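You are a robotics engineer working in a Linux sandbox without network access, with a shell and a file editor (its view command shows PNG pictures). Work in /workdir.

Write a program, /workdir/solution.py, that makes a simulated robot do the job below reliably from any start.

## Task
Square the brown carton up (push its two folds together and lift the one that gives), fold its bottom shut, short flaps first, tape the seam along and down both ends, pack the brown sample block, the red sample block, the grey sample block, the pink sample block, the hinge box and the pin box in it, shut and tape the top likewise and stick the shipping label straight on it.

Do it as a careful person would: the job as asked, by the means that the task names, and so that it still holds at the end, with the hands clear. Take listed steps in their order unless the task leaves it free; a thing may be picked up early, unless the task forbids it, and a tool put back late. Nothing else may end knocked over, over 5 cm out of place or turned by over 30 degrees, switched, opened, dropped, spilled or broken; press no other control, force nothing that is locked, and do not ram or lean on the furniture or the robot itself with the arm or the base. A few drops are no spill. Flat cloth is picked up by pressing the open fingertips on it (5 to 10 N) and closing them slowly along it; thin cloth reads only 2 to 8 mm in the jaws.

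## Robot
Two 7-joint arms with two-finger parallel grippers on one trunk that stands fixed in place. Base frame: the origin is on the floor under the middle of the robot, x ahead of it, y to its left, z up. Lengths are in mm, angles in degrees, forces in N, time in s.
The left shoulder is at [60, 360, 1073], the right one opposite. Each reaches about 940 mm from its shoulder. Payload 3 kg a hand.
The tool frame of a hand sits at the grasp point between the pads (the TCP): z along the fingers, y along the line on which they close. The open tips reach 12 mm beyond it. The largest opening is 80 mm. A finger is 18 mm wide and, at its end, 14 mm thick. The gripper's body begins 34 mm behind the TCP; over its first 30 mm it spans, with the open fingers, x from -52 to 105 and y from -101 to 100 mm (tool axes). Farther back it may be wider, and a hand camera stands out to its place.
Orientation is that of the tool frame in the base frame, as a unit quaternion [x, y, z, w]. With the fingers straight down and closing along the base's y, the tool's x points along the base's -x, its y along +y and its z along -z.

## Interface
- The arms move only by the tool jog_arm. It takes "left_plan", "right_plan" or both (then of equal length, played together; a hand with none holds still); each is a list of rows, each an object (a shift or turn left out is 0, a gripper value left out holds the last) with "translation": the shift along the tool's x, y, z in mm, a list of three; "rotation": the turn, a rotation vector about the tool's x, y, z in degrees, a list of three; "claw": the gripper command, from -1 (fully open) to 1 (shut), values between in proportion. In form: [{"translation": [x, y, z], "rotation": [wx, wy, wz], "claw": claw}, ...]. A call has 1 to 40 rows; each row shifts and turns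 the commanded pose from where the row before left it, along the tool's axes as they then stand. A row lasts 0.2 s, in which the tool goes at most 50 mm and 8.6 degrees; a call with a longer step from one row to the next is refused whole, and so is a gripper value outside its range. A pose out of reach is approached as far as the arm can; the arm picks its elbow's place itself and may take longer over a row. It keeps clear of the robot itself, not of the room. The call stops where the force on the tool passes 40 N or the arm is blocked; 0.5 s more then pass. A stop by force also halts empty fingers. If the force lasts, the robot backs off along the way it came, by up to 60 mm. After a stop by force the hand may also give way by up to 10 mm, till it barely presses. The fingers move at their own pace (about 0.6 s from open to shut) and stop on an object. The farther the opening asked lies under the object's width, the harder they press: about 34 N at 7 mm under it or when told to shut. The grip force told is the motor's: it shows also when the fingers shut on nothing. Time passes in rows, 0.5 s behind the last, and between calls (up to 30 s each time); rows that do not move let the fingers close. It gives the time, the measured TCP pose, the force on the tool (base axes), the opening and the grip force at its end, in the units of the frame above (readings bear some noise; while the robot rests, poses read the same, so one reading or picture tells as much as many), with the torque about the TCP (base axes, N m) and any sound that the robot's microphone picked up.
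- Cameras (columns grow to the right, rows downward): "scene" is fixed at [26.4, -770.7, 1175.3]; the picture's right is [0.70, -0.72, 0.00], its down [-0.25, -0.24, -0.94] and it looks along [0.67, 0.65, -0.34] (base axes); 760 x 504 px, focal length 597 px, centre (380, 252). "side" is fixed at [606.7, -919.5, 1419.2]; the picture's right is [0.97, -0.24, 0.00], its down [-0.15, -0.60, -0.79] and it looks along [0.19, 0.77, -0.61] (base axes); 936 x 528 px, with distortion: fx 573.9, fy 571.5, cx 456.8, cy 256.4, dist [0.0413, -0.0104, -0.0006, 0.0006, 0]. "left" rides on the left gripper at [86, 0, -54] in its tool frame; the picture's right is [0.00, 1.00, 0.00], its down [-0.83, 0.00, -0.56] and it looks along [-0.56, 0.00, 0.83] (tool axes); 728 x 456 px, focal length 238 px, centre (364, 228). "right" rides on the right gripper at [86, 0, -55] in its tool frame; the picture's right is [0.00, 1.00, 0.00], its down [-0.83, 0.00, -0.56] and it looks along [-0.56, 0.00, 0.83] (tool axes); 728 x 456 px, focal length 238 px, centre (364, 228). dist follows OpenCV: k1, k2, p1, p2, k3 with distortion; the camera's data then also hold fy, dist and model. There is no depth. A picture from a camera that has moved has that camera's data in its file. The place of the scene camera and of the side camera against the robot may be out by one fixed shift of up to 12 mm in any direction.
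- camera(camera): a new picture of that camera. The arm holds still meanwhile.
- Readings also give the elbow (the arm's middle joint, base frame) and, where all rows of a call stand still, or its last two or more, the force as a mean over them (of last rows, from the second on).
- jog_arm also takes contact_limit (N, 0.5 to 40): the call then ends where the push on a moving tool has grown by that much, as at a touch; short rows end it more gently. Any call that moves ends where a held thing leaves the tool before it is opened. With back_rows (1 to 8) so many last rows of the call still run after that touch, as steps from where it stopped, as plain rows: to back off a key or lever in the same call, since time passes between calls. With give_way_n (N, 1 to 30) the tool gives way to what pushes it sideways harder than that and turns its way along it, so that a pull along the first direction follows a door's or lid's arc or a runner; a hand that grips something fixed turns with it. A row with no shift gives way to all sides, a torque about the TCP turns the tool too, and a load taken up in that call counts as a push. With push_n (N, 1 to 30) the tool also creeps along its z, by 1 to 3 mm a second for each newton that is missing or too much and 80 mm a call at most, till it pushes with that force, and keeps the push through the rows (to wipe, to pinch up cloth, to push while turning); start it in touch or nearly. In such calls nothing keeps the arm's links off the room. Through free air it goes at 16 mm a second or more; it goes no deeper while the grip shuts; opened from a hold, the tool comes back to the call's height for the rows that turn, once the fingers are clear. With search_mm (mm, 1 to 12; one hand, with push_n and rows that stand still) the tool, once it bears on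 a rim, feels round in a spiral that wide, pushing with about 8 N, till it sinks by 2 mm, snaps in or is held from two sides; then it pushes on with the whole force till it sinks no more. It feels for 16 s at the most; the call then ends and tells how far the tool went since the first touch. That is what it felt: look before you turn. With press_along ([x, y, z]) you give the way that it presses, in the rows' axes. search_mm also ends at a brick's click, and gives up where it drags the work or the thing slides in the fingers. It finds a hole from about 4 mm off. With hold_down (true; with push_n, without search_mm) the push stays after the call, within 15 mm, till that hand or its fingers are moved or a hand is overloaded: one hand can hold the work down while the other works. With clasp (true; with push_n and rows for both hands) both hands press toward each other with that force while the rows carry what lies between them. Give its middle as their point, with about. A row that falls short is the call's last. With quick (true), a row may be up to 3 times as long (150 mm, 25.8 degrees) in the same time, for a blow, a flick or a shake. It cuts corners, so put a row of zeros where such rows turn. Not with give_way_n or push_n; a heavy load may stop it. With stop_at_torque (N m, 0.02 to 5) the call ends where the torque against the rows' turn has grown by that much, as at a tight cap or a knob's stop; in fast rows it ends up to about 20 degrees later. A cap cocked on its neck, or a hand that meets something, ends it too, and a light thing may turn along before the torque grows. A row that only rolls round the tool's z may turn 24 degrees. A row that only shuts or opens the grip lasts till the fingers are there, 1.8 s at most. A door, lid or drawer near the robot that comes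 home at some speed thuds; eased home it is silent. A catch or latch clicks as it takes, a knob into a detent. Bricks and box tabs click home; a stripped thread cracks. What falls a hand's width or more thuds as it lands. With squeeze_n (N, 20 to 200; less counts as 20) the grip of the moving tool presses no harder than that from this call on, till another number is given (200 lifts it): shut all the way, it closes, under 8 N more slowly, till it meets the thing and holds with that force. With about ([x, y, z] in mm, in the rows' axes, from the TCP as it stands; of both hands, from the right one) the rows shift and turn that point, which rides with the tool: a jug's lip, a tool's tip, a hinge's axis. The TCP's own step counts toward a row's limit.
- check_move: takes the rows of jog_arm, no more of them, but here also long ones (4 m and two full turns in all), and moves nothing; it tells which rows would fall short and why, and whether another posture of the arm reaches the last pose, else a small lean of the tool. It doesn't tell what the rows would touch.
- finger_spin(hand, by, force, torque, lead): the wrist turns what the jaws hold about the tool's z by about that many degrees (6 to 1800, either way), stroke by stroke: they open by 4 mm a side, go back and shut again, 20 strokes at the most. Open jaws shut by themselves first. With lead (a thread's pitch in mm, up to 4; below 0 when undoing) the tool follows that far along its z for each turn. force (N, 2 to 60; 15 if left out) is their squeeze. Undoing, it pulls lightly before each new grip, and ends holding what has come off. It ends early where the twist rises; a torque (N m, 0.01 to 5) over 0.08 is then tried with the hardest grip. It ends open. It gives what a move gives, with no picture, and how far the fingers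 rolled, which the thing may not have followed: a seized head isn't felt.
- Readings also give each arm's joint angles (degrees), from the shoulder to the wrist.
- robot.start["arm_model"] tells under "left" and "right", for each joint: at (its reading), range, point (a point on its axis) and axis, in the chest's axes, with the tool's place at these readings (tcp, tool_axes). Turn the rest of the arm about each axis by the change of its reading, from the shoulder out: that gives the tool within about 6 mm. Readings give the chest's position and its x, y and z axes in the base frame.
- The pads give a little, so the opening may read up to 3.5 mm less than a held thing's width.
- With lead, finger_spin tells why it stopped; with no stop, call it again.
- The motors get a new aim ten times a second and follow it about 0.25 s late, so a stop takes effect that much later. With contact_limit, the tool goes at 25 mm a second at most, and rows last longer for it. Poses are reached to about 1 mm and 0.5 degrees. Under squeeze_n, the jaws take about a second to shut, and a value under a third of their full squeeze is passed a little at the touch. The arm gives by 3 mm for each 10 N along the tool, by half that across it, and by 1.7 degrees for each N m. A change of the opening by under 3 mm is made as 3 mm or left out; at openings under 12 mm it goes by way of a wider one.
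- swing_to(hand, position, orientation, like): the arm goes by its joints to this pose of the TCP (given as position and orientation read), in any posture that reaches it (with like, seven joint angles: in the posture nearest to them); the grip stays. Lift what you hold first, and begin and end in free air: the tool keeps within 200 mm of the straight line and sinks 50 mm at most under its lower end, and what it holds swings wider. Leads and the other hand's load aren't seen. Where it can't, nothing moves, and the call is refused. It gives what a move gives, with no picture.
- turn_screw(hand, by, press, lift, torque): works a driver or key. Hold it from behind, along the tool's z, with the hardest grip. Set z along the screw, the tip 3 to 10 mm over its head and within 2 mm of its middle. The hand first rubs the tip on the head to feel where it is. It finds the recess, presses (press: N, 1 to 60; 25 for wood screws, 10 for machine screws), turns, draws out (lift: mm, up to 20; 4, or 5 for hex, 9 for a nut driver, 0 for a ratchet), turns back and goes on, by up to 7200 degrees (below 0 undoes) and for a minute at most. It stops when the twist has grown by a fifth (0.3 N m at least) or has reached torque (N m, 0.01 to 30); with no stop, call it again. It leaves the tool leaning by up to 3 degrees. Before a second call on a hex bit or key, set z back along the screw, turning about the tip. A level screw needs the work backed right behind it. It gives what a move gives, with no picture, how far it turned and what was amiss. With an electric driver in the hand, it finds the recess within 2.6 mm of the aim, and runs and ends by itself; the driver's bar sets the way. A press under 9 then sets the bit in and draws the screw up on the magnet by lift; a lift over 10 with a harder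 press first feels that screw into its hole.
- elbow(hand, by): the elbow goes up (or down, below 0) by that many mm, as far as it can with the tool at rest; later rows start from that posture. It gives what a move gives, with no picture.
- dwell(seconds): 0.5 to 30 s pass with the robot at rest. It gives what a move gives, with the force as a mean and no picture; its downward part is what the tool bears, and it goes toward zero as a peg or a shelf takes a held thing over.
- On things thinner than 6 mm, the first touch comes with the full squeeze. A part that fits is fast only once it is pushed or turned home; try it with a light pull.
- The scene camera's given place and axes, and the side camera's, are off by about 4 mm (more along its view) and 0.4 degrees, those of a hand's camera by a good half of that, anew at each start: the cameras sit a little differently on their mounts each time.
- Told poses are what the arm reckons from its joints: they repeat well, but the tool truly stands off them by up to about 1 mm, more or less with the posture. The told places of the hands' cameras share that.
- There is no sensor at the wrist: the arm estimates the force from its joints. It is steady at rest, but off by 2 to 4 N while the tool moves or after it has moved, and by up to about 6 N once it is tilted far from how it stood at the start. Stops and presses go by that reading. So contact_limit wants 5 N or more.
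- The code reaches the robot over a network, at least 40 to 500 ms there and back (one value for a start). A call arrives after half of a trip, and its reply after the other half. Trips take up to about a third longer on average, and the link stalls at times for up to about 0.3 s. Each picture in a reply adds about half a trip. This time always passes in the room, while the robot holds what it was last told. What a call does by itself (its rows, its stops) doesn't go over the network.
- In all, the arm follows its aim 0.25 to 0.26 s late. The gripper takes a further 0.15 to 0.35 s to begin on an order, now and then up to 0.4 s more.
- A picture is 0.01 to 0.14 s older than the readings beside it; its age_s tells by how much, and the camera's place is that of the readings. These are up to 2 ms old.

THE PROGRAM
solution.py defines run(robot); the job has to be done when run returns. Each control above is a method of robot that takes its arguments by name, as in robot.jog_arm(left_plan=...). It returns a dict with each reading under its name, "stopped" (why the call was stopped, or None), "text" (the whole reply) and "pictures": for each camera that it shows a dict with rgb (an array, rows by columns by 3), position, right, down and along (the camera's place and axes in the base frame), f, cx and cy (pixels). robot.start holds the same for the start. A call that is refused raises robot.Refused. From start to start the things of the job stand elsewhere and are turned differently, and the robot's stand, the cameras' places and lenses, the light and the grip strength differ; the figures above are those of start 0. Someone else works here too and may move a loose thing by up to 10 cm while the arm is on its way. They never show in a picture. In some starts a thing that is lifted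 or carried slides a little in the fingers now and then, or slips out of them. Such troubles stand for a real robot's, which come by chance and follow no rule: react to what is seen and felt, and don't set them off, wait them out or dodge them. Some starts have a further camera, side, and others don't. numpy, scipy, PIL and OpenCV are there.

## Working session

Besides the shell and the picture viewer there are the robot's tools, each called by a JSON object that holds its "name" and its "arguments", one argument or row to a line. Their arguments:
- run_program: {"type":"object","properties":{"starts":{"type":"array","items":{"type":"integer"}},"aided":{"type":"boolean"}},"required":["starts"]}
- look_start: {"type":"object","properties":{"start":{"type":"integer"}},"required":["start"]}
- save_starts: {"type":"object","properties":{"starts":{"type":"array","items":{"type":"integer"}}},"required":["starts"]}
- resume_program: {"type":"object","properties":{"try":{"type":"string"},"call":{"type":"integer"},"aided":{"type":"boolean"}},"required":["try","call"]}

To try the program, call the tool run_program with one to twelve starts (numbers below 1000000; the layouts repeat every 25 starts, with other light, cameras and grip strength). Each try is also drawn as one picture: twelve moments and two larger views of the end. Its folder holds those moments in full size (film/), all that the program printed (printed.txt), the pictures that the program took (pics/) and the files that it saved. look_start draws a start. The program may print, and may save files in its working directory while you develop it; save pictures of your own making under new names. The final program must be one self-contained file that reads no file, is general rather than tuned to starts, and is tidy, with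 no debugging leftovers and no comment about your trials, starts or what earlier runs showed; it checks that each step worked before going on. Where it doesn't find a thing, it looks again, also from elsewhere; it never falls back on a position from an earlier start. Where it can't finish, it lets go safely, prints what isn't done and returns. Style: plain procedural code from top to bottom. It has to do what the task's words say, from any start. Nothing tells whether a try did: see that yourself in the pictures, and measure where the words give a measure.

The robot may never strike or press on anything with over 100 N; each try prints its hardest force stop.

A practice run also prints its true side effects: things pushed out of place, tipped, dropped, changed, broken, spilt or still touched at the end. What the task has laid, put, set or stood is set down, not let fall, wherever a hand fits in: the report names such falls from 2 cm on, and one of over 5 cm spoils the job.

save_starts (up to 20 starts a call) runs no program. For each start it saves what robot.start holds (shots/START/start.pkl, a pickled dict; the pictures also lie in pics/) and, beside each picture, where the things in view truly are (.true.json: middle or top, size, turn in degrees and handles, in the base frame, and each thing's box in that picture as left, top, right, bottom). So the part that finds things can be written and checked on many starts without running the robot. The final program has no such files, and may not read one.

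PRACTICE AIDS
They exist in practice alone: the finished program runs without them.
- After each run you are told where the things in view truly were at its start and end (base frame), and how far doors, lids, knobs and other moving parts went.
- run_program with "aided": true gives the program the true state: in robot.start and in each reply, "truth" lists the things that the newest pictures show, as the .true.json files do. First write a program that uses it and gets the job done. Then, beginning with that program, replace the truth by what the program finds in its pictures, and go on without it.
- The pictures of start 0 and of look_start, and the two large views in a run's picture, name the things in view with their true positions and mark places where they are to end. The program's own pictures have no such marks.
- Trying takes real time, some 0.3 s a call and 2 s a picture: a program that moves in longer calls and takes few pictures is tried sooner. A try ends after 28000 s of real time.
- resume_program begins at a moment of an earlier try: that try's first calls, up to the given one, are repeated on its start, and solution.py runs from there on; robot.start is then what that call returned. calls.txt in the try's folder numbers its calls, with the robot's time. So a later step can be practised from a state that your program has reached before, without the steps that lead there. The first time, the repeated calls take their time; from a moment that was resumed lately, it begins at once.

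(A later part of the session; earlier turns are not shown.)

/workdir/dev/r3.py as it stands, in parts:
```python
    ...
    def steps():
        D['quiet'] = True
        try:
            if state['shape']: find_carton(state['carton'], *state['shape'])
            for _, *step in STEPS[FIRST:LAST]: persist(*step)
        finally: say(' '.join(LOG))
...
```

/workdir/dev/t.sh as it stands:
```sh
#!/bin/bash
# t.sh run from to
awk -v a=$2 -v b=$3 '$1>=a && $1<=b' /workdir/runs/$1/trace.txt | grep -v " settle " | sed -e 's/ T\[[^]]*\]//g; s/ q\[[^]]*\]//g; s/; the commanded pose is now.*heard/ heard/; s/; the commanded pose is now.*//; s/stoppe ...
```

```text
truly, at the start (base frame, mm): brown carton middle [735.0, -105.0, 742.0], turned -90.0 degrees; sample block middle [676.0, 275.0, 751.0], turned 176.0 degrees; brown carton inside top [690.0, -105.0, 828.0], turned -90.0 degrees; sample block middle [597.0, 145.0, 751.0], turned 132.0 degrees; sample block middle [681.0, 95.0, 751.0], turned -93.0 degrees; sample block middle [814.0, 250.0, 751.0], turned 127.0 degrees; hinge box middle [761.0, 95.0, 756.0], turned -88.0 degrees; pin box middle [591.0, 282.0, 756.0], turned 88.0 degrees; shipping label middle [865.0, 125.0, 815.0], turned -90.0 degrees; brown carton front bottom flap middle [641.0, -105.0, 742.0], turned to 0.0 degrees (shut 90.0, open 0.0); brown carton left bottom flap middle [645.0, -70.0, 749.0], turned to 0.0 degrees (shut 90.0, open 0.0); brown carton back bottom flap middle [641.0, -275.0, 752.0], turned to 0.0 degrees (shut 90.0, open 0.0); brown carton left wall middle [735.0, -70.0, 749.0], turned to 2.0 degrees (shut 90.0, open 0.0); brown carton right bottom flap middle [645.0, -310.0, 745.0], turned to -0.0 degrees (shut 90.0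, open 0.0); brown carton back wall middle [735.0, -275.0, 752.0], turned to 178.0 degrees (shut 90.0, open 0.0); brown carton right wall middle [735.0, -311.0, 745.0], turned to 2.0 degrees (shut 90.0, open 0.0)
truly, at the end (base frame, mm): brown carton middle [625.0, -322.0, 876.0], turned -38.0 degrees; sample block middle [676.0, 275.0, 751.0], turned 176.0 degrees; brown carton inside top [679.0, -254.0, 921.0], turned -38.0 degrees; sample block middle [597.0, 145.0, 751.0], turned 132.0 degrees; sample block middle [681.0, 95.0, 751.0], turned -93.0 degrees; sample block middle [814.0, 250.0, 751.0], turned 127.0 degrees; hinge box middle [761.0, 95.0, 756.0], turned -88.0 degrees; pin box middle [591.0, 282.0, 756.0], turned 88.0 degrees; shipping label middle [865.0, 125.0, 815.0], turned -90.0 degrees; brown carton back bottom flap middle [716.0, -217.0, 953.0], turned to 53.4 degrees (shut 90.0, open 0.0); brown carton left bottom flap middle [619.0, -208.0, 922.0], turned to 92.1 degrees (shut 90.0, open 0.0); brown carton left wall middle [586.0, -180.0, 876.0], turned to 87.7 degrees (shut 90.0, open 0.0); brown carton front bottom flap middle [647.0, -295.0, 953.0], turned to 53.4 degrees (shut 90.0, open 0.0); brown carton back wall middle [738.0, -190.0, 876.0], turned to 92.3 degrees (shut 90.0, open 0.0); red tape gun middle [1022.0, -812.0, 767.0], turned 156.0 degrees; brown carton right bottom flap middle [744.0, -304.0, 922.0], turned to 91.6 degrees (shut 90.0, open 0.0)
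truly, parts that move: brown carton front bottom flap turns from 90 (shut) to 0 (open) degrees: 0 at the start, 0 to 90.3 on the way, 53.4 at the end; brown carton left bottom flap turns from 90 (shut) to 0 (open) degrees: 0 at the start, 0 to 172 on the way, 92.1 at the end; brown carton back bottom flap turns from 90 (shut) to 0 (open) degrees: 0 at the start, -2.6 to 90.3 on the way, 53.4 at the end; brown carton left wall turns from 90 (shut) to 0 (open) degrees: 2 at the start, 2 to 94.4 on the way, 87.7 at the end; brown carton right bottom flap turns from 90 (shut) to 0 (open) degrees: -0 at the start, -0.1 to 172 on the way, 91.6 at the end; brown carton back wall turns from 90 (shut) to 0 (open) degrees: 178 at the start, 85.6 to 178 on the way, 92.3 at the end; brown carton right wall turns from 90 (shut) to 0 (open) degrees: 2 at the start, 2 to 94.4 on the way, 87.7 at the end; brown carton left top flap turns from 90 (shut) to 0 (open) degrees: 0 at the start, -0.2 to 0 on the way, -0.2 at the end
[112 261s] clos[729,-526,769,10] clos[722,-742,769,0]
[112 261s] release lean
tape_seam: the gun has slipped in the fingers
tape_seam: the tape gun was not found
tape_seam: the tape gun was not found
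tape_seam: the tape gun was not found
tape_seam: the tape gun was not found
tape_seam: the tape gun was not found
[643 1581s] sear drag[889,-409,1072,144] sear drag[1016,-706,767,171] sear drag[1019,-715,767,169] sear drag[1019,-727,768,168] sear drag[1021,-735,767,167] sear drag[1022,-745,767,165] sear drag[1022,-755,767,164] sear drag[1023,-764,767,163] sear drag[1023,-775,767,162] sear drag[1023,-784,767,160] sear drag[1023,-795,767,159] sear drag[1022,-807,767,157] sear drag[1022,-812,767,156] sear drag[1022,-812,767,156] sear drag[1022,-812,767,156] sear drag[1022,-812,767,156] sear drag[1022,-812,767,156] sear drag[1022,-812,767,156] sear drag[1022,-812,767,156] sear drag[1022,-812,767,156] sear drag[1022,-812,767,156] sear drag[1022,-812,767,156] sear drag[1022,-812,767,156] sear drag[1022,-812,767,156] sear drag[1022,-812,767,156] sear drag[1022,-812,767,156] sear drag[1022,-812,767,156] sear drag[1022,-812,767,156] sear drag[1022,-812,767,156] sear drag[1022,-812,767,156] sear drag[1022,-812,767,156] sear drag[1022,-812,767,156] sear drag[1022,-812,767,156] sear drag[1022,-812,767,156] sear drag[1022,-812,767,156] sear drag[1022,-812,767,156] sear drag[1022,-812,767,156] sear drag[1022,-812,767,156] sear drag[1022,-812,767,156] sear drag[1022,-812,767,156] sear drag[1022,-812,767,156] sear drag[1022,-812,767,156] sear drag[1022,-812,767,156] sear drag[1022,-812,767,156] sear drag[1022,-812,767,156] sear drag[1022,-812,767,156] sear drag[1022,-812,767,156] sear drag[1022,-812,767,156] sear drag[1022,-812,767,156] sear drag[1022,-812,767,156]
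Stopped, because it went wrong six times. Not done: tape the bottom, turn the carton over, pack it, carry it to the taping place, fold the top's short flaps, fold the top's long flaps, tape the top, carry it to the labelling place, take the label, lay it on the carton, press it down, put the tape gun back.
[643 1581s] fold_short_flaps@78 fold_long_flaps@85 label None thuds ['113release']

start 20: the program crashed; ended at 271 s after 121 calls; force stops 0; side effects: sp gun is still touched; picture: runs/115_start20/film.png
truly, at the start (base frame, mm): brown carton middle [735.0, -155.0, 742.0], turned -90.0 degrees; sample block middle [601.0, 45.0, 751.0], turned -87.0 degrees; brown carton inside top [690.0, -155.0, 828.0], turned -90.0 degrees; sample block middle [579.0, 230.0, 751.0], turned -178.0 degrees; sample block middle [772.0, 46.0, 751.0], turned -28.0 degrees; sample block middle [707.0, 159.0, 751.0], turned -133.0 degrees; hinge box middle [583.0, 132.0, 756.0], turned 24.0 degrees; pin box middle [816.0, 215.0, 756.0], turned -18.0 degrees; shipping label middle [865.0, 75.0, 815.0], turned -90.0 degrees; brown carton front bottom flap middle [641.0, -155.0, 742.0], turned to 0.0 degrees (shut 90.0, open 0.0); brown carton back bottom flap middle [641.0, -325.0, 752.0], turned to 0.0 degrees (shut 90.0, open 0.0); brown carton left bottom flap middle [645.0, -120.0, 749.0], turned to 0.0 degrees (shut 90.0, open 0.0); brown carton right bottom flap middle [645.0, -360.0, 745.0], turned to -0.0 degrees (shut 90.0, open 0.0); brown carton back wall middle [735.0, -325.0, 752.0], turned to 178.0 degrees (shut 90.0, open 0.0); brown carton left wall middle [735.0, -120.0, 749.0], turned to 2.0 degrees (shut 90.0, open 0.0); brown carton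 right wall middle [735.0, -360.0, 745.0], turned to 2.0 degrees (shut 90.0, open 0.0)
truly, at the end (base frame, mm): brown carton middle [618.0, -316.0, 876.0], turned -36.0 degrees; sample block middle [601.0, 45.0, 751.0], turned -87.0 degrees; brown carton inside top [668.0, -245.0, 921.0], turned -36.0 degrees; sample block middle [579.0, 230.0, 751.0], turned -178.0 degrees; sample block middle [772.0, 46.0, 751.0], turned -28.0 degrees; sample block middle [707.0, 159.0, 751.0], turned -133.0 degrees; hinge box middle [583.0, 132.0, 756.0], turned 24.0 degrees; pin box middle [816.0, 215.0, 756.0], turned -18.0 degrees; shipping label middle [865.0, 75.0, 815.0], turned -90.0 degrees; red tape gun middle [809.0, -359.0, 1091.0], turned 143.0 degrees; brown carton right bottom flap middle [736.0, -292.0, 921.0], turned to 92.6 degrees (shut 90.0, open 0.0); brown carton back bottom flap middle [704.0, -206.0, 954.0], turned to 51.8 degrees (shut 90.0, open 0.0); brown carton front bottom flap middle [638.0, -288.0, 953.0], turned to 53.4 degrees (shut 90.0, open 0.0); brown carton right wall middle [770.0, -318.0, 876.0], turned to 87.7 degrees (shut 90.0, open 0.0); brown carton left bottom flap middle [606.0, -202.0, 922.0], turned to 91.7 degrees (shut 90.0, open 0.0); brown carton back wall middle [724.0, -179.0, 876.0], turned to 92.3 degrees (shut 90.0, open 0.0)
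truly, parts that move: brown carton front bottom flap turns from 90 (shut) to 0 (open) degrees: 0 at the start, 0 to 90.3 on the way, 53.4 at the end; brown carton back bottom flap turns from 90 (shut) to 0 (open) degrees: 0 at the start, -2.8 to 90.3 on the way, 51.8 at the end; brown carton left bottom flap turns from 90 (shut) to 0 (open) degrees: 0 at the start, -0.4 to 172 on the way, 91.7 at the end; brown carton right bottom flap turns from 90 (shut) to 0 (open) degrees: -0 at the start, -0.5 to 172 on the way, 92.6 at the end; brown carton back wall turns from 90 (shut) to 0 (open) degrees: 178 at the start, 85.7 to 178 on the way, 92.3 at the end; brown carton left wall turns from 90 (shut) to 0 (open) degrees: 2 at the start, 2 to 94.3 on the way, 87.7 at the end; brown carton right wall turns from 90 (shut) to 0 (open) degrees: 2 at the start, 2 to 94.3 on the way, 87.7 at the end; brown carton right top flap turns from 90 (shut) to 0 (open) degrees: -0 at the start, -0 to 0.5 on the way, 0.5 at the end
[112 250s] clos[729,-576,769,10] clos[726,-743,769,0]
[112 250s] release corner
[121 271s] 
[121 271s] fold_short_flaps@78 fold_long_flaps@85 label None thuds []
Traceback (most recent call last):
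  File "solution.py", line 2025, in run
    try: _run(Proxy(robot))
         ~~~~^^^^^^^^^^^^^^
  File "solution.py", line 1933, in run
    persist(*step)
    ~~~~~~~^^^^^^^
  File "solution.py", line 2054, in persist
    try: _p2(step, *args)
         ~~~^^^^^^^^^^^^^
  File "solution.py", line 2009, in persist
    _persist(step, *args); name = step.__name__ + ('2' if args and args[-1] == SHUT else '')
    ~~~~~~~~^^^^^^^^^^^^^
  File "solution.py", line 1897, in persist
    return step(*args)
  File "solution.py", line 1633, in tape_seam
    lay_tape(lower)
    ~~~~~~~~^^^^^^^
  File "solution.py", line 1621, in lay_tape
    roll_tape()
    ~~~~~~~~~^^
  File "solution.py", line 1557, in roll_tape
    press_on([[(-7 - END, z, -38), (4.5 - END, z + 8, -38), (4.5 - END, z + 13, -38)] for z in (-55, -35, -15)], (1, 0), 8, 1.1)
    ~~~~~~~~^^^^^^^^^^^^^^^^^^^^^^^^^^^^^^^^^^^^^^^^^^^^^^^^^^^^^^^^^^^^^^^^^^^^^^^^^^^^^^^^^^^^^^^^^^^^^^^^^^^^^^^^^^^^^^^^^^^^
  File "solution.py", line 2014, in press_on
    d = _press_on(*a, **k); D.setdefault('depth', []).append(d); return d
  File "solution.py", line 1529, in press_on
    while "rip" not in roll(*(step + depth * vec(*inward, 0) for step in stretch), **options):
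                       ~~~~^^^^^^^^^^^^^^^^^^^^^^^^^^^^^^^^^^^^^^^^^^^^^^^^^^^^^^^^^^^^^^^^^^
  File "solution.py", line 2046, in roll
    n = {'lean': 1, 'corner': 2, 'wall': 3}.get(PLAN[0]) if PLAN and steps[0] == (-150, 35, -25) else None
                                                                     ^^^^^^^^^^^^^^^^^^^^^^^^^^^
ValueError: The truth value of an array with more than one element is ambiguous. Use a.any() or a.all()

start 22: the program crashed; ended at 566 s after 279 calls; force stops 3, the hardest at 42 N; side effects: sp gun is still touched; picture: runs/115_start22/film.png
truly, at the start (base frame, mm): brown carton middle [735.0, -205.0, 742.0], turned -90.0 degrees; sample block middle [580.0, -14.0, 751.0], turned 14.0 degrees; brown carton inside top [690.0, -205.0, 828.0], turned -90.0 degrees; sample block middle [579.0, 80.0, 751.0], turned -1.0 degrees; sample block middle [672.0, 195.0, 751.0], turned 164.0 degrees; sample block middle [775.0, 88.0, 751.0], turned -119.0 degrees; hinge box middle [761.0, -5.0, 756.0], turned -88.0 degrees; pin box middle [696.0, -14.0, 756.0], turned -80.0 degrees; shipping label middle [865.0, 25.0, 815.0], turned -90.0 degrees; brown carton left bottom flap middle [645.0, -170.0, 749.0], turned to 0.0 degrees (shut 90.0, open 0.0); brown carton front bottom flap middle [641.0, -205.0, 742.0], turned to 0.0 degrees (shut 90.0, open 0.0); brown carton back bottom flap middle [641.0, -375.0, 752.0], turned to 0.0 degrees (shut 90.0, open 0.0); brown carton left wall middle [735.0, -170.0, 749.0], turned to 2.0 degrees (shut 90.0, open 0.0); brown carton back wall middle [735.0, -375.0, 752.0], turned to 178.0 degrees (shut 90.0, open 0.0); brown carton right bottom flap middle [645.0, -410.0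, 745.0], turned to -0.0 degrees (shut 90.0, open 0.0); brown carton right wall middle [735.0, -411.0, 745.0], turned to 2.0 degrees (shut 90.0, open 0.0)
truly, at the end (base frame, mm): brown carton middle [625.0, -326.0, 876.0], turned -42.0 degrees; sample block middle [580.0, 237.0, 751.0], turned -90.0 degrees; brown carton inside top [683.0, -262.0, 921.0], turned -42.0 degrees; sample block middle [579.0, 80.0, 751.0], turned -1.0 degrees; sample block middle [672.0, 195.0, 751.0], turned 164.0 degrees; sample block middle [775.0, 88.0, 751.0], turned -119.0 degrees; hinge box middle [775.0, 210.0, 756.0], turned -90.0 degrees; pin box middle [669.0, 30.0, 756.0], turned -90.0 degrees; shipping label middle [865.0, 25.0, 815.0], turned -90.0 degrees; red tape gun middle [809.0, -368.0, 1160.0], turned -141.0 degrees; brown carton right bottom flap middle [745.0, -315.0, 922.0], turned to 91.7 degrees (shut 90.0, open 0.0); brown carton back bottom flap middle [722.0, -227.0, 953.0], turned to 53.4 degrees (shut 90.0, open 0.0); brown carton front bottom flap middle [648.0, -301.0, 953.0], turned to 53.4 degrees (shut 90.0, open 0.0); brown carton right wall middle [776.0, -345.0, 876.0], turned to 87.7 degrees (shut 90.0, open 0.0); brown carton left bottom flap middle [625.0, -213.0, 923.0], turned to 90.8 degrees (shut 90.0, open 0.0); brown carton back wall middle [745.0, -201.0, 876.0], turned to 92.3 degrees (shut 90.0, open 0.0)
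truly, parts that move: brown carton left bottom flap turns from 90 (shut) to 0 (open) degrees: 0 at the start, -0.2 to 172 on the way, 90.8 at the end; brown carton front bottom flap turns from 90 (shut) to 0 (open) degrees: 0 at the start, 0 to 90.3 on the way, 53.4 at the end; brown carton back bottom flap turns from 90 (shut) to 0 (open) degrees: 0 at the start, -2.8 to 90.3 on the way, 53.4 at the end; brown carton left wall turns from 90 (shut) to 0 (open) degrees: 2 at the start, 2 to 94.7 on the way, 87.7 at the end; brown carton back wall turns from 90 (shut) to 0 (open) degrees: 178 at the start, 85.3 to 178 on the way, 92.3 at the end; brown carton right bottom flap turns from 90 (shut) to 0 (open) degrees: -0 at the start, -0.5 to 172 on the way, 91.7 at the end; brown carton right wall turns from 90 (shut) to 0 (open) degrees: 2 at the start, 2 to 94.7 on the way, 87.7 at the end; brown carton back top flap turns from 90 (shut) to 0 (open) degrees: 0 at the start, 0 to 0.1 on the way, 0 at the end
[182 353s] clos[729,-626,769,10] clos[723,-743,769,0]
[182 353s] release over
tape_seam: stopped in row 5 (right hand): the force on the tool passed its limit at 42 N (the readings are from after the stop); the commanded pose is now the measured one
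[279 566s] sear carr sear clos[730,-513,769,141] carr clos[725,-742,769,0]
[279 566s] fold_short_flaps@153 fold_long_flaps@160 label None thuds []
Traceback (most recent call last):
  File "solution.py", line 2025, in run
    try: _run(Proxy(robot))
         ~~~~^^^^^^^^^^^^^^
  File "solution.py", line 1933, in run
    persist(*step)
    ~~~~~~~^^^^^^^
  File "solution.py", line 2054, in persist
    try: _p2(step, *args)
         ~~~^^^^^^^^^^^^^
  File "solution.py", line 2009, in persist
    _persist(step, *args); name = step.__name__ + ('2' if args and args[-1] == SHUT else '')
    ~~~~~~~~^^^^^^^^^^^^^
  File "solution.py", line 1897, in persist
    return step(*args)
  File "solution.py", line 1633, in tape_seam
    lay_tape(lower)
    ~~~~~~~~^^^^^^^
  File "solution.py", line 1621, in lay_tape
    roll_tape()
    ~~~~~~~~~^^
  File "solution.py", line 1557, in roll_tape
    press_on([[(-7 - END, z, -38), (4.5 - END, z + 8, -38), (4.5 - END, z + 13, -38)] for z in (-55, -35, -15)], (1, 0), 8, 1.1)
    ~~~~~~~~^^^^^^^^^^^^^^^^^^^^^^^^^^^^^^^^^^^^^^^^^^^^^^^^^^^^^^^^^^^^^^^^^^^^^^^^^^^^^^^^^^^^^^^^^^^^^^^^^^^^^^^^^^^^^^^^^^^^
  File "solution.py", line 2014, in press_on
    d = _press_on(*a, **k); D.setdefault('depth', []).append(d); return d
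  File "solution.py", line 1529, in press_on
    while "rip" not in roll(*(step + depth * vec(*inward, 0) for step in stretch), **options):
                       ~~~~^^^^^^^^^^^^^^^^^^^^^^^^^^^^^^^^^^^^^^^^^^^^^^^^^^^^^^^^^^^^^^^^^^
  File "solution.py", line 2046, in roll
    n = {'lean': 1, 'corner': 2, 'wall': 3}.get(PLAN[0]) if PLAN and steps[0] == (-150, 35, -25) else None
                                                                     ^^^^^^^^^^^^^^^^^^^^^^^^^^^
ValueError: The truth value of an array with more than one element is ambiguous. Use a.any() or a.all()

start 24: the program crashed; ended at 273 s after 138 calls; force stops 0; side effects: sp gun is still touched; picture: runs/115_start24/film.png
truly, at the start (base frame, mm): brown carton middle [735.0, -155.0, 742.0], turned -90.0 degrees; sample block middle [564.0, -53.0, 751.0], turned 89.0 degrees; brown carton inside top [690.0, -155.0, 828.0], turned -90.0 degrees; sample block middle [597.0, 240.0, 751.0], turned -170.0 degrees; sample block middle [666.0, 52.0, 751.0], turned 93.0 degrees; sample block middle [681.0, 150.0, 751.0], turned -88.0 degrees; hinge box middle [720.0, 232.0, 756.0], turned -173.0 degrees; pin box middle [773.0, 26.0, 756.0], turned -157.0 degrees; shipping label middle [865.0, 75.0, 815.0], turned -90.0 degrees; brown carton back bottom flap middle [641.0, -325.0, 752.0], turned to 0.0 degrees (shut 90.0, open 0.0); brown carton right bottom flap middle [645.0, -360.0, 745.0], turned to -0.0 degrees (shut 90.0, open 0.0); brown carton back wall middle [735.0, -325.0, 752.0], turned to 178.0 degrees (shut 90.0, open 0.0); brown carton front bottom flap middle [641.0, -155.0, 742.0], turned to 0.0 degrees (shut 90.0, open 0.0); brown carton right wall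 middle [735.0, -360.0, 745.0], turned to 2.0 degrees (shut 90.0, open 0.0); brown carton left bottom flap middle [645.0, -120.0, 749.0], turned to 0.0 degrees (shut 90.0, open 0.0); brown carton left wall middle [735.0, -120.0, 749.0], turned to 2.0 degrees (shut 90.0, open 0.0)
truly, at the end (base frame, mm): brown carton middle [618.0, -317.0, 876.0], turned -35.0 degrees; sample block middle [581.0, 44.0, 751.0], turned 90.0 degrees; brown carton inside top [668.0, -246.0, 921.0], turned -35.0 degrees; sample block middle [597.0, 240.0, 751.0], turned -170.0 degrees; sample block middle [666.0, 52.0, 751.0], turned 93.0 degrees; sample block middle [681.0, 150.0, 751.0], turned -88.0 degrees; hinge box middle [720.0, 232.0, 756.0], turned -173.0 degrees; pin box middle [773.0, 26.0, 756.0], turned -157.0 degrees; shipping label middle [865.0, 75.0, 815.0], turned -90.0 degrees; red tape gun middle [809.0, -358.0, 1093.0], turned 125.0 degrees; brown carton right bottom flap middle [736.0, -292.0, 922.0], turned to 91.4 degrees (shut 90.0, open 0.0); brown carton back bottom flap middle [704.0, -206.0, 954.0], turned to 51.9 degrees (shut 90.0, open 0.0); brown carton front bottom flap middle [638.0, -289.0, 953.0], turned to 53.3 degrees (shut 90.0, open 0.0); brown carton right wall middle [770.0, -318.0, 876.0], turned to 87.7 degrees (shut 90.0, open 0.0); brown carton left bottom flap middle [605.0, -204.0, 923.0], turned to 90.8 degrees (shut 90.0, open 0.0); brown carton back wall middle [723.0, -179.0, 876.0], turned to 92.3 degrees (shut 90.0, open 0.0)
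truly, parts that move: brown carton back bottom flap turns from 90 (shut) to 0 (open) degrees: 0 at the start, -2.6 to 90.3 on the way, 51.9 at the end; brown carton right bottom flap turns from 90 (shut) to 0 (open) degrees: -0 at the start, -0.4 to 172 on the way, 91.4 at the end; brown carton back wall turns from 90 (shut) to 0 (open) degrees: 178 at the start, 85 to 178 on the way, 92.3 at the end; brown carton front bottom flap turns from 90 (shut) to 0 (open) degrees: 0 at the start, 0 to 90.3 on the way, 53.3 at the end; brown carton right wall turns from 90 (shut) to 0 (open) degrees: 2 at the start, 2 to 95 on the way, 87.7 at the end; brown carton left bottom flap turns from 90 (shut) to 0 (open) degrees: 0 at the start, -0.5 to 172 on the way, 90.8 at the end; brown carton left wall turns from 90 (shut) to 0 (open) degrees: 2 at the start, 2 to 95 on the way, 87.7 at the end; brown carton right top flap turns from 90 (shut) to 0 (open) degrees: -0 at the start, -0 to 0.8 on the way, 0.7 at the end
[129 256s] clos[729,-576,769,10] clos[723,-742,769,0]
[129 256s] release corner
[138 273s] 
[138 273s] fold_short_flaps@95 fold_long_flaps@102 label None thuds []
Traceback (most recent call last):
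  File "solution.py", line 2025, in run
    try: _run(Proxy(robot))
         ~~~~^^^^^^^^^^^^^^
  File "solution.py", line 1933, in run
    persist(*step)
    ~~~~~~~^^^^^^^
  File "solution.py", line 2054, in persist
    try: _p2(step, *args)
         ~~~^^^^^^^^^^^^^
  File "solution.py", line 2009, in persist
    _persist(step, *args); name = step.__name__ + ('2' if args and args[-1] == SHUT else '')
    ~~~~~~~~^^^^^^^^^^^^^
  File "solution.py", line 1897, in persist
    return step(*args)
  File "solution.py", line 1633, in tape_seam
    lay_tape(lower)
    ~~~~~~~~^^^^^^^
  File "solution.py", line 1621, in lay_tape
    roll_tape()
    ~~~~~~~~~^^
  File "solution.py", line 1557, in roll_tape
    press_on([[(-7 - END, z, -38), (4.5 - END, z + 8, -38), (4.5 - END, z + 13, -38)] for z in (-55, -35, -15)], (1, 0), 8, 1.1)
    ~~~~~~~~^^^^^^^^^^^^^^^^^^^^^^^^^^^^^^^^^^^^^^^^^^^^^^^^^^^^^^^^^^^^^^^^^^^^^^^^^^^^^^^^^^^^^^^^^^^^^^^^^^^^^^^^^^^^^^^^^^^^
  File "solution.py", line 2014, in press_on
    d = _press_on(*a, **k); D.setdefault('depth', []).append(d); return d
  File "solution.py", line 1529, in press_on
    while "rip" not in roll(*(step + depth * vec(*inward, 0) for step in stretch), **options):
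                       ~~~~^^^^^^^^^^^^^^^^^^^^^^^^^^^^^^^^^^^^^^^^^^^^^^^^^^^^^^^^^^^^^^^^^^
  File "solution.py", line 2046, in roll
    n = {'lean': 1, 'corner': 2, 'wall': 3}.get(PLAN[0]) if PLAN and steps[0] == (-150, 35, -25) else None
                                                                     ^^^^^^^^^^^^^^^^^^^^^^^^^^^
ValueError: The truth value of an array with more than one element is ambiguous. Use a.any() or a.all()
```

```bash
cd /workdir
for r in runs/102_* runs/103_* runs/104_* runs/105_* runs/115_start10; do grep -n "held thing left" $r/trace.txt | sed -e 's/ T\[[^]]*\]//g; s/ q\[[^]]*\]//g; s/; the commanded.*heard/ heard/; s/; the commanded.*//; s/the held thing left the tool.*//' | cut -d: -f2- | cut -c1-110 | sed "s#^#${r:5} #"; done; bash dev/t.sh 115_start10 98 112 130; bash dev/t.sh 105_start206 500 512 130
```

```text
102_start223 68 399.0 carry_gun [679, -607, 862] F[-0.6, -0.9, -2.0] o0.0 stopped in row 6 (right hand): 
102_start223 268 837.6 carry_gun [683, -604, 870] F[-0.9, -0.3, 0.3] o0.0 stopped in row 32 (right hand): 
103_start223 28 391.5 carry_gun [665, -617, 792] F[-2.5, -2.2, -1.2] o0.0 stopped in row 14 (right hand): 
104_start223 21 384.7 carry_gun [700, -594, 929] F[-0.7, -2.0, -0.3] o0.0 stopped in row 3 (right hand): 
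105_start201 349 667.5 bring_item [772, 76, 960] F[0.5, 0.2, -1.3] o39.4 stopped in row 6 (left hand): 
105_start206 265 532.8 bring_item [686, 130, 882] F[0.3, 0.8, 0.6] o0.0 stopped in row 3 (left hand): 
105_start206 277 551.2 bring_item [684, 158, 958] F[1.7, -0.2, -0.1] o0.0 stopped in row 6 (left hand): 
105_start206 353 679.9 bring_item [734, 100, 984] F[1.3, 0.4, 1.2] o20.8 stopped in row 6 (left hand): 
105_start206 365 693.6 bring_item [735, 100, 912] F[1.7, 0.1, 1.0] o0.0 stopped in row 4 (left hand): 
105_start219 316 641.4 bring_item [745, 285, 889] F[-0.5, -0.9, -0.6] o26.0 stopped in row 3 (left hand): 
105_start219 328 658.2 bring_item [747, 285, 890] F[0.7, 0.2, -0.2] o20.2 stopped in row 3 (left hand): 
105_start219 423 834.6 carry_gun [671, -613, 818] F[0.2, 2.3, 1.8] o0.0 stopped in row 26 (right hand): 
105_start219 438 861.9 carry_gun [720, -580, 1078] F[1.1, 2.3, 2.8] o0.0 stopped in row 7 (right hand): 
115_start10 107 255.4 carry_gun [696, -509, 1176] F[-2.2, -2.1, -2.6] o0.0 stopped in row 17 (right hand): 
98 229.8 close_on_gun [694, -762, 807] F[-1.4, 0.5, 0.0] o50.3  
99 232.1 close_on_gun [694, -762, 772] F[-1.7, 0.6, 0.2] o50.3  
100 234.2 close_on_gun [694, -762, 772] F[-1.2, 1.5, 0.8] o22.1  
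102 237.3 carry_gun [660, -621, 772] F[-0.3, -0.4, -0.5] o22.1  
103 243.3 carry_gun [660, -622, 772] F[-0.6, -0.2, -0.9] o22.1  
104 244.2 carry_gun [660, -622, 772] F[-0.5, 0.2, -1.0] o22.1  
105 250.5 carry_gun [660, -580, 976] F[-2.4, -1.8, -8.6] o22.1  
107 255.4 carry_gun [696, -509, 1176] F[-2.2, -2.1, -2.6] o0.0  17 (right hand): LEFT heard: thud
108 256.8 carry_gun [612, -208, 943] F[-1.1, -0.8, 20.8] o36.0  
109 260.2 lift_gun_off [783, -344, 1194] F[-1.4, -1.0, -3.6] o0.0  
110 261.6 let_gun_go [783, -345, 1194] F[-1.0, -1.1, -3.0] o50.0  
111 264.6 draw_back [559, -165, 1042] F[-2.1, 1.6, 2.7] o36.0  
112 267.7 draw_back [644, 94, 1114] F[2.2, 0.4, 0.3] o0.0  
500 948.0 roll [468, -69, 910] F[-1.8, 2.5, -3.4] o22.0  
501 949.0 roll [468, -70, 910] F[-2.9, 2.5, -3.0] o22.0  heard: rip
502 951.7 roll [470, -71, 886] F[-2.4, 3.3, -3.6] o22.5  heard: rip
503 954.3 roll [497, -95, 930] F[1.1, 0.9, -2.8] o22.5  heard: snap, rip
504 957.3 roll [524, -119, 955] F[-0.1, 0.9, -4.3] o22.5  
505 960.7 roll [526, -120, 955] F[-1.1, 2.6, -3.3] o22.5  heard: snap
506 962.0 draw_back [708, -150, 893] F[-0.1, -3.0, -2.5] o0.0  
507 965.2 draw_back [662, 102, 1034] F[1.1, -3.7, -2.6] o0.0  
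508 966.9 lift_gun_off [496, -94, 957] F[1.2, 0.5, -3.5] o22.5  
509 972.5 lift_gun_off [757, -319, 1108] F[-0.8, -0.1, -2.9] o22.0  
510 980.7 carry_gun [698, -601, 910] F[0.5, -0.3, -0.1] o0.0  39 (right hand): the force on the tool passed its limit at 44 N (the
511 982.0 let_gun_go [697, -602, 910] F[0.6, 0.3, 0.0] o50.5  
512 983.4 back_off [662, 102, 1080] F[1.6, -3.3, -2.7] o0.0  
```

```bash
cd /workdir; for r in 115_start20; do grep " roll \| feel_gun\| carry_gun" runs/105_start201/trace.txt | sed -n 5,42p | sed -e 's/ F\[[^]]*\]//g; s/ T\[[^]]*\]//g; s/; the comm.*//' | cut -c1-110; done
```

```text
189 354.8 feel_gun_length [610, -207, 943] o36.0 q[42, 40, 4, 91, -14, 20, 16]  
190 356.2 feel_gun_length [761, -380, 1132] o22.1 q[-34, 20, 22, 107, 98, 67, 53]  
191 360.6 roll [905, -432, 992] o22.1 q[-26, 61, 18, 60, 88, 65, 95]  
193 363.2 roll [894, -426, 1006] o22.3 q[-27, 57, 19, 66, 88, 64, 92]  heard: rip
194 365.1 roll [895, -426, 1026] o22.3 q[-27, 55, 19, 67, 88, 64, 94]  heard: rip
195 367.1 roll [894, -426, 1046] o22.3 q[-27, 53, 19, 67, 88, 64, 95]  heard: rip
196 372.6 roll [807, -359, 1119] o22.1 q[-31, 29, 24, 97, 97, 62, 54]  
198 375.1 roll [801, -353, 1113] o22.1 q[-32, 28, 24, 99, 98, 62, 52]  heard: rip
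199 376.6 roll [784, -341, 1113] o22.1 q[-32, 25, 25, 103, 100, 62, 50]  heard: rip
200 378.2 roll [769, -329, 1113] o22.1 q[-32, 22, 26, 107, 102, 63, 49]  heard: rip
201 379.7 roll [753, -317, 1113] o22.1 q[-33, 20, 26, 111, 104, 63, 47]  heard: rip
202 381.3 roll [737, -305, 1113] o22.1 q[-33, 17, 27, 115, 106, 63, 46]  heard: rip
203 382.9 roll [722, -293, 1113] o22.1 q[-33, 14, 27, 118, 108, 64, 45]  heard: rip
208 392.7 roll [705, -281, 1113] o22.1 q[-33, 11, 28, 122, 110, 64, 44]  heard: rip
209 394.3 roll [689, -268, 1113] o22.1 q[-32, 8, 28, 125, 112, 64, 43]  heard: rip
210 395.9 roll [673, -257, 1113] o22.1 q[-32, 5, 29, 128, 114, 65, 42]  heard: rip
211 397.4 roll [658, -245, 1112] o22.1 q[-31, 3, 29, 132, 115, 65, 42]  heard: rip
212 399.0 roll [641, -232, 1113] o22.1 q[-31, 0, 30, 135, 118, 66, 41]  heard: rip
213 400.9 roll [616, -213, 1110] o22.1 q[-29, -5, 31, 140, 121, 66, 41]  heard: rip
214 409.5 roll [461, -96, 1024] o22.1 q[-22, -18, 49, 163, 151, 71, -38]  
215 411.2 roll [449, -87, 992] o22.1 q[-24, -10, 52, 163, 153, 73, -54]  
217 413.4 roll [454, -91, 994] o22.1 q[-25, -10, 51, 163, 152, 73, -54]  
218 414.4 roll [454, -92, 994] o22.1 q[-25, -10, 51, 163, 152, 73, -54]  heard: rip
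219 417.1 roll [456, -93, 970] o22.1 q[-27, -2, 51, 162, 149, 74, -61]  heard: rip
220 419.7 roll [484, -114, 1013] o22.1 q[-29, -11, 49, 160, 145, 72, -30]  
221 422.7 roll [513, -136, 1038] o22.1 q[-29, -12, 44, 157, 139, 70, -11]  heard: snap
226 442.8 carry_gun [693, -600, 895] o22.1 q[-32, 40, 1, 90, 50, 69, 53]  
227 450.4 carry_gun [693, -762, 772] o22.1 q[-34, 60, 2, 70, -2, 50, -32]  
433 827.1 carry_gun [702, -591, 932] o22.1 q[-37, 39, 4, 93, 66, 74, 50]  
434 829.2 carry_gun [720, -580, 973] o22.1 q[-45, 40, 12, 99, 90, 80, 42]  
436 834.7 carry_gun [757, -387, 1061] o22.1 q[-36, 26, 22, 110, 102, 66, 44]  
438 838.0 feel_gun_length [757, -387, 1028] o22.1 q[-35, 29, 22, 109, 102, 66, 40] stopped in row 13 (right ha
439 838.9 feel_gun_length [615, -207, 859] o36.1 q[38, 49, 8, 88, -22, 13, 19]  
440 840.3 feel_gun_length [756, -386, 1048] o22.1 q[-35, 27, 22, 110, 102, 66, 42]  
441 844.6 roll [896, -446, 908] o22.1 q[-26, 68, 17, 60, 90, 64, 89]  
443 847.2 roll [888, -440, 922] o22.2 q[-28, 64, 18, 66, 91, 64, 85]  heard: rip
444 849.2 roll [887, -440, 941] o22.3 q[-28, 61, 19, 67, 91, 63, 86]  heard: rip
445 851.2 roll [888, -439, 961] o22.3 q[-28, 59, 19, 68, 91, 63, 87]  heard: rip
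```

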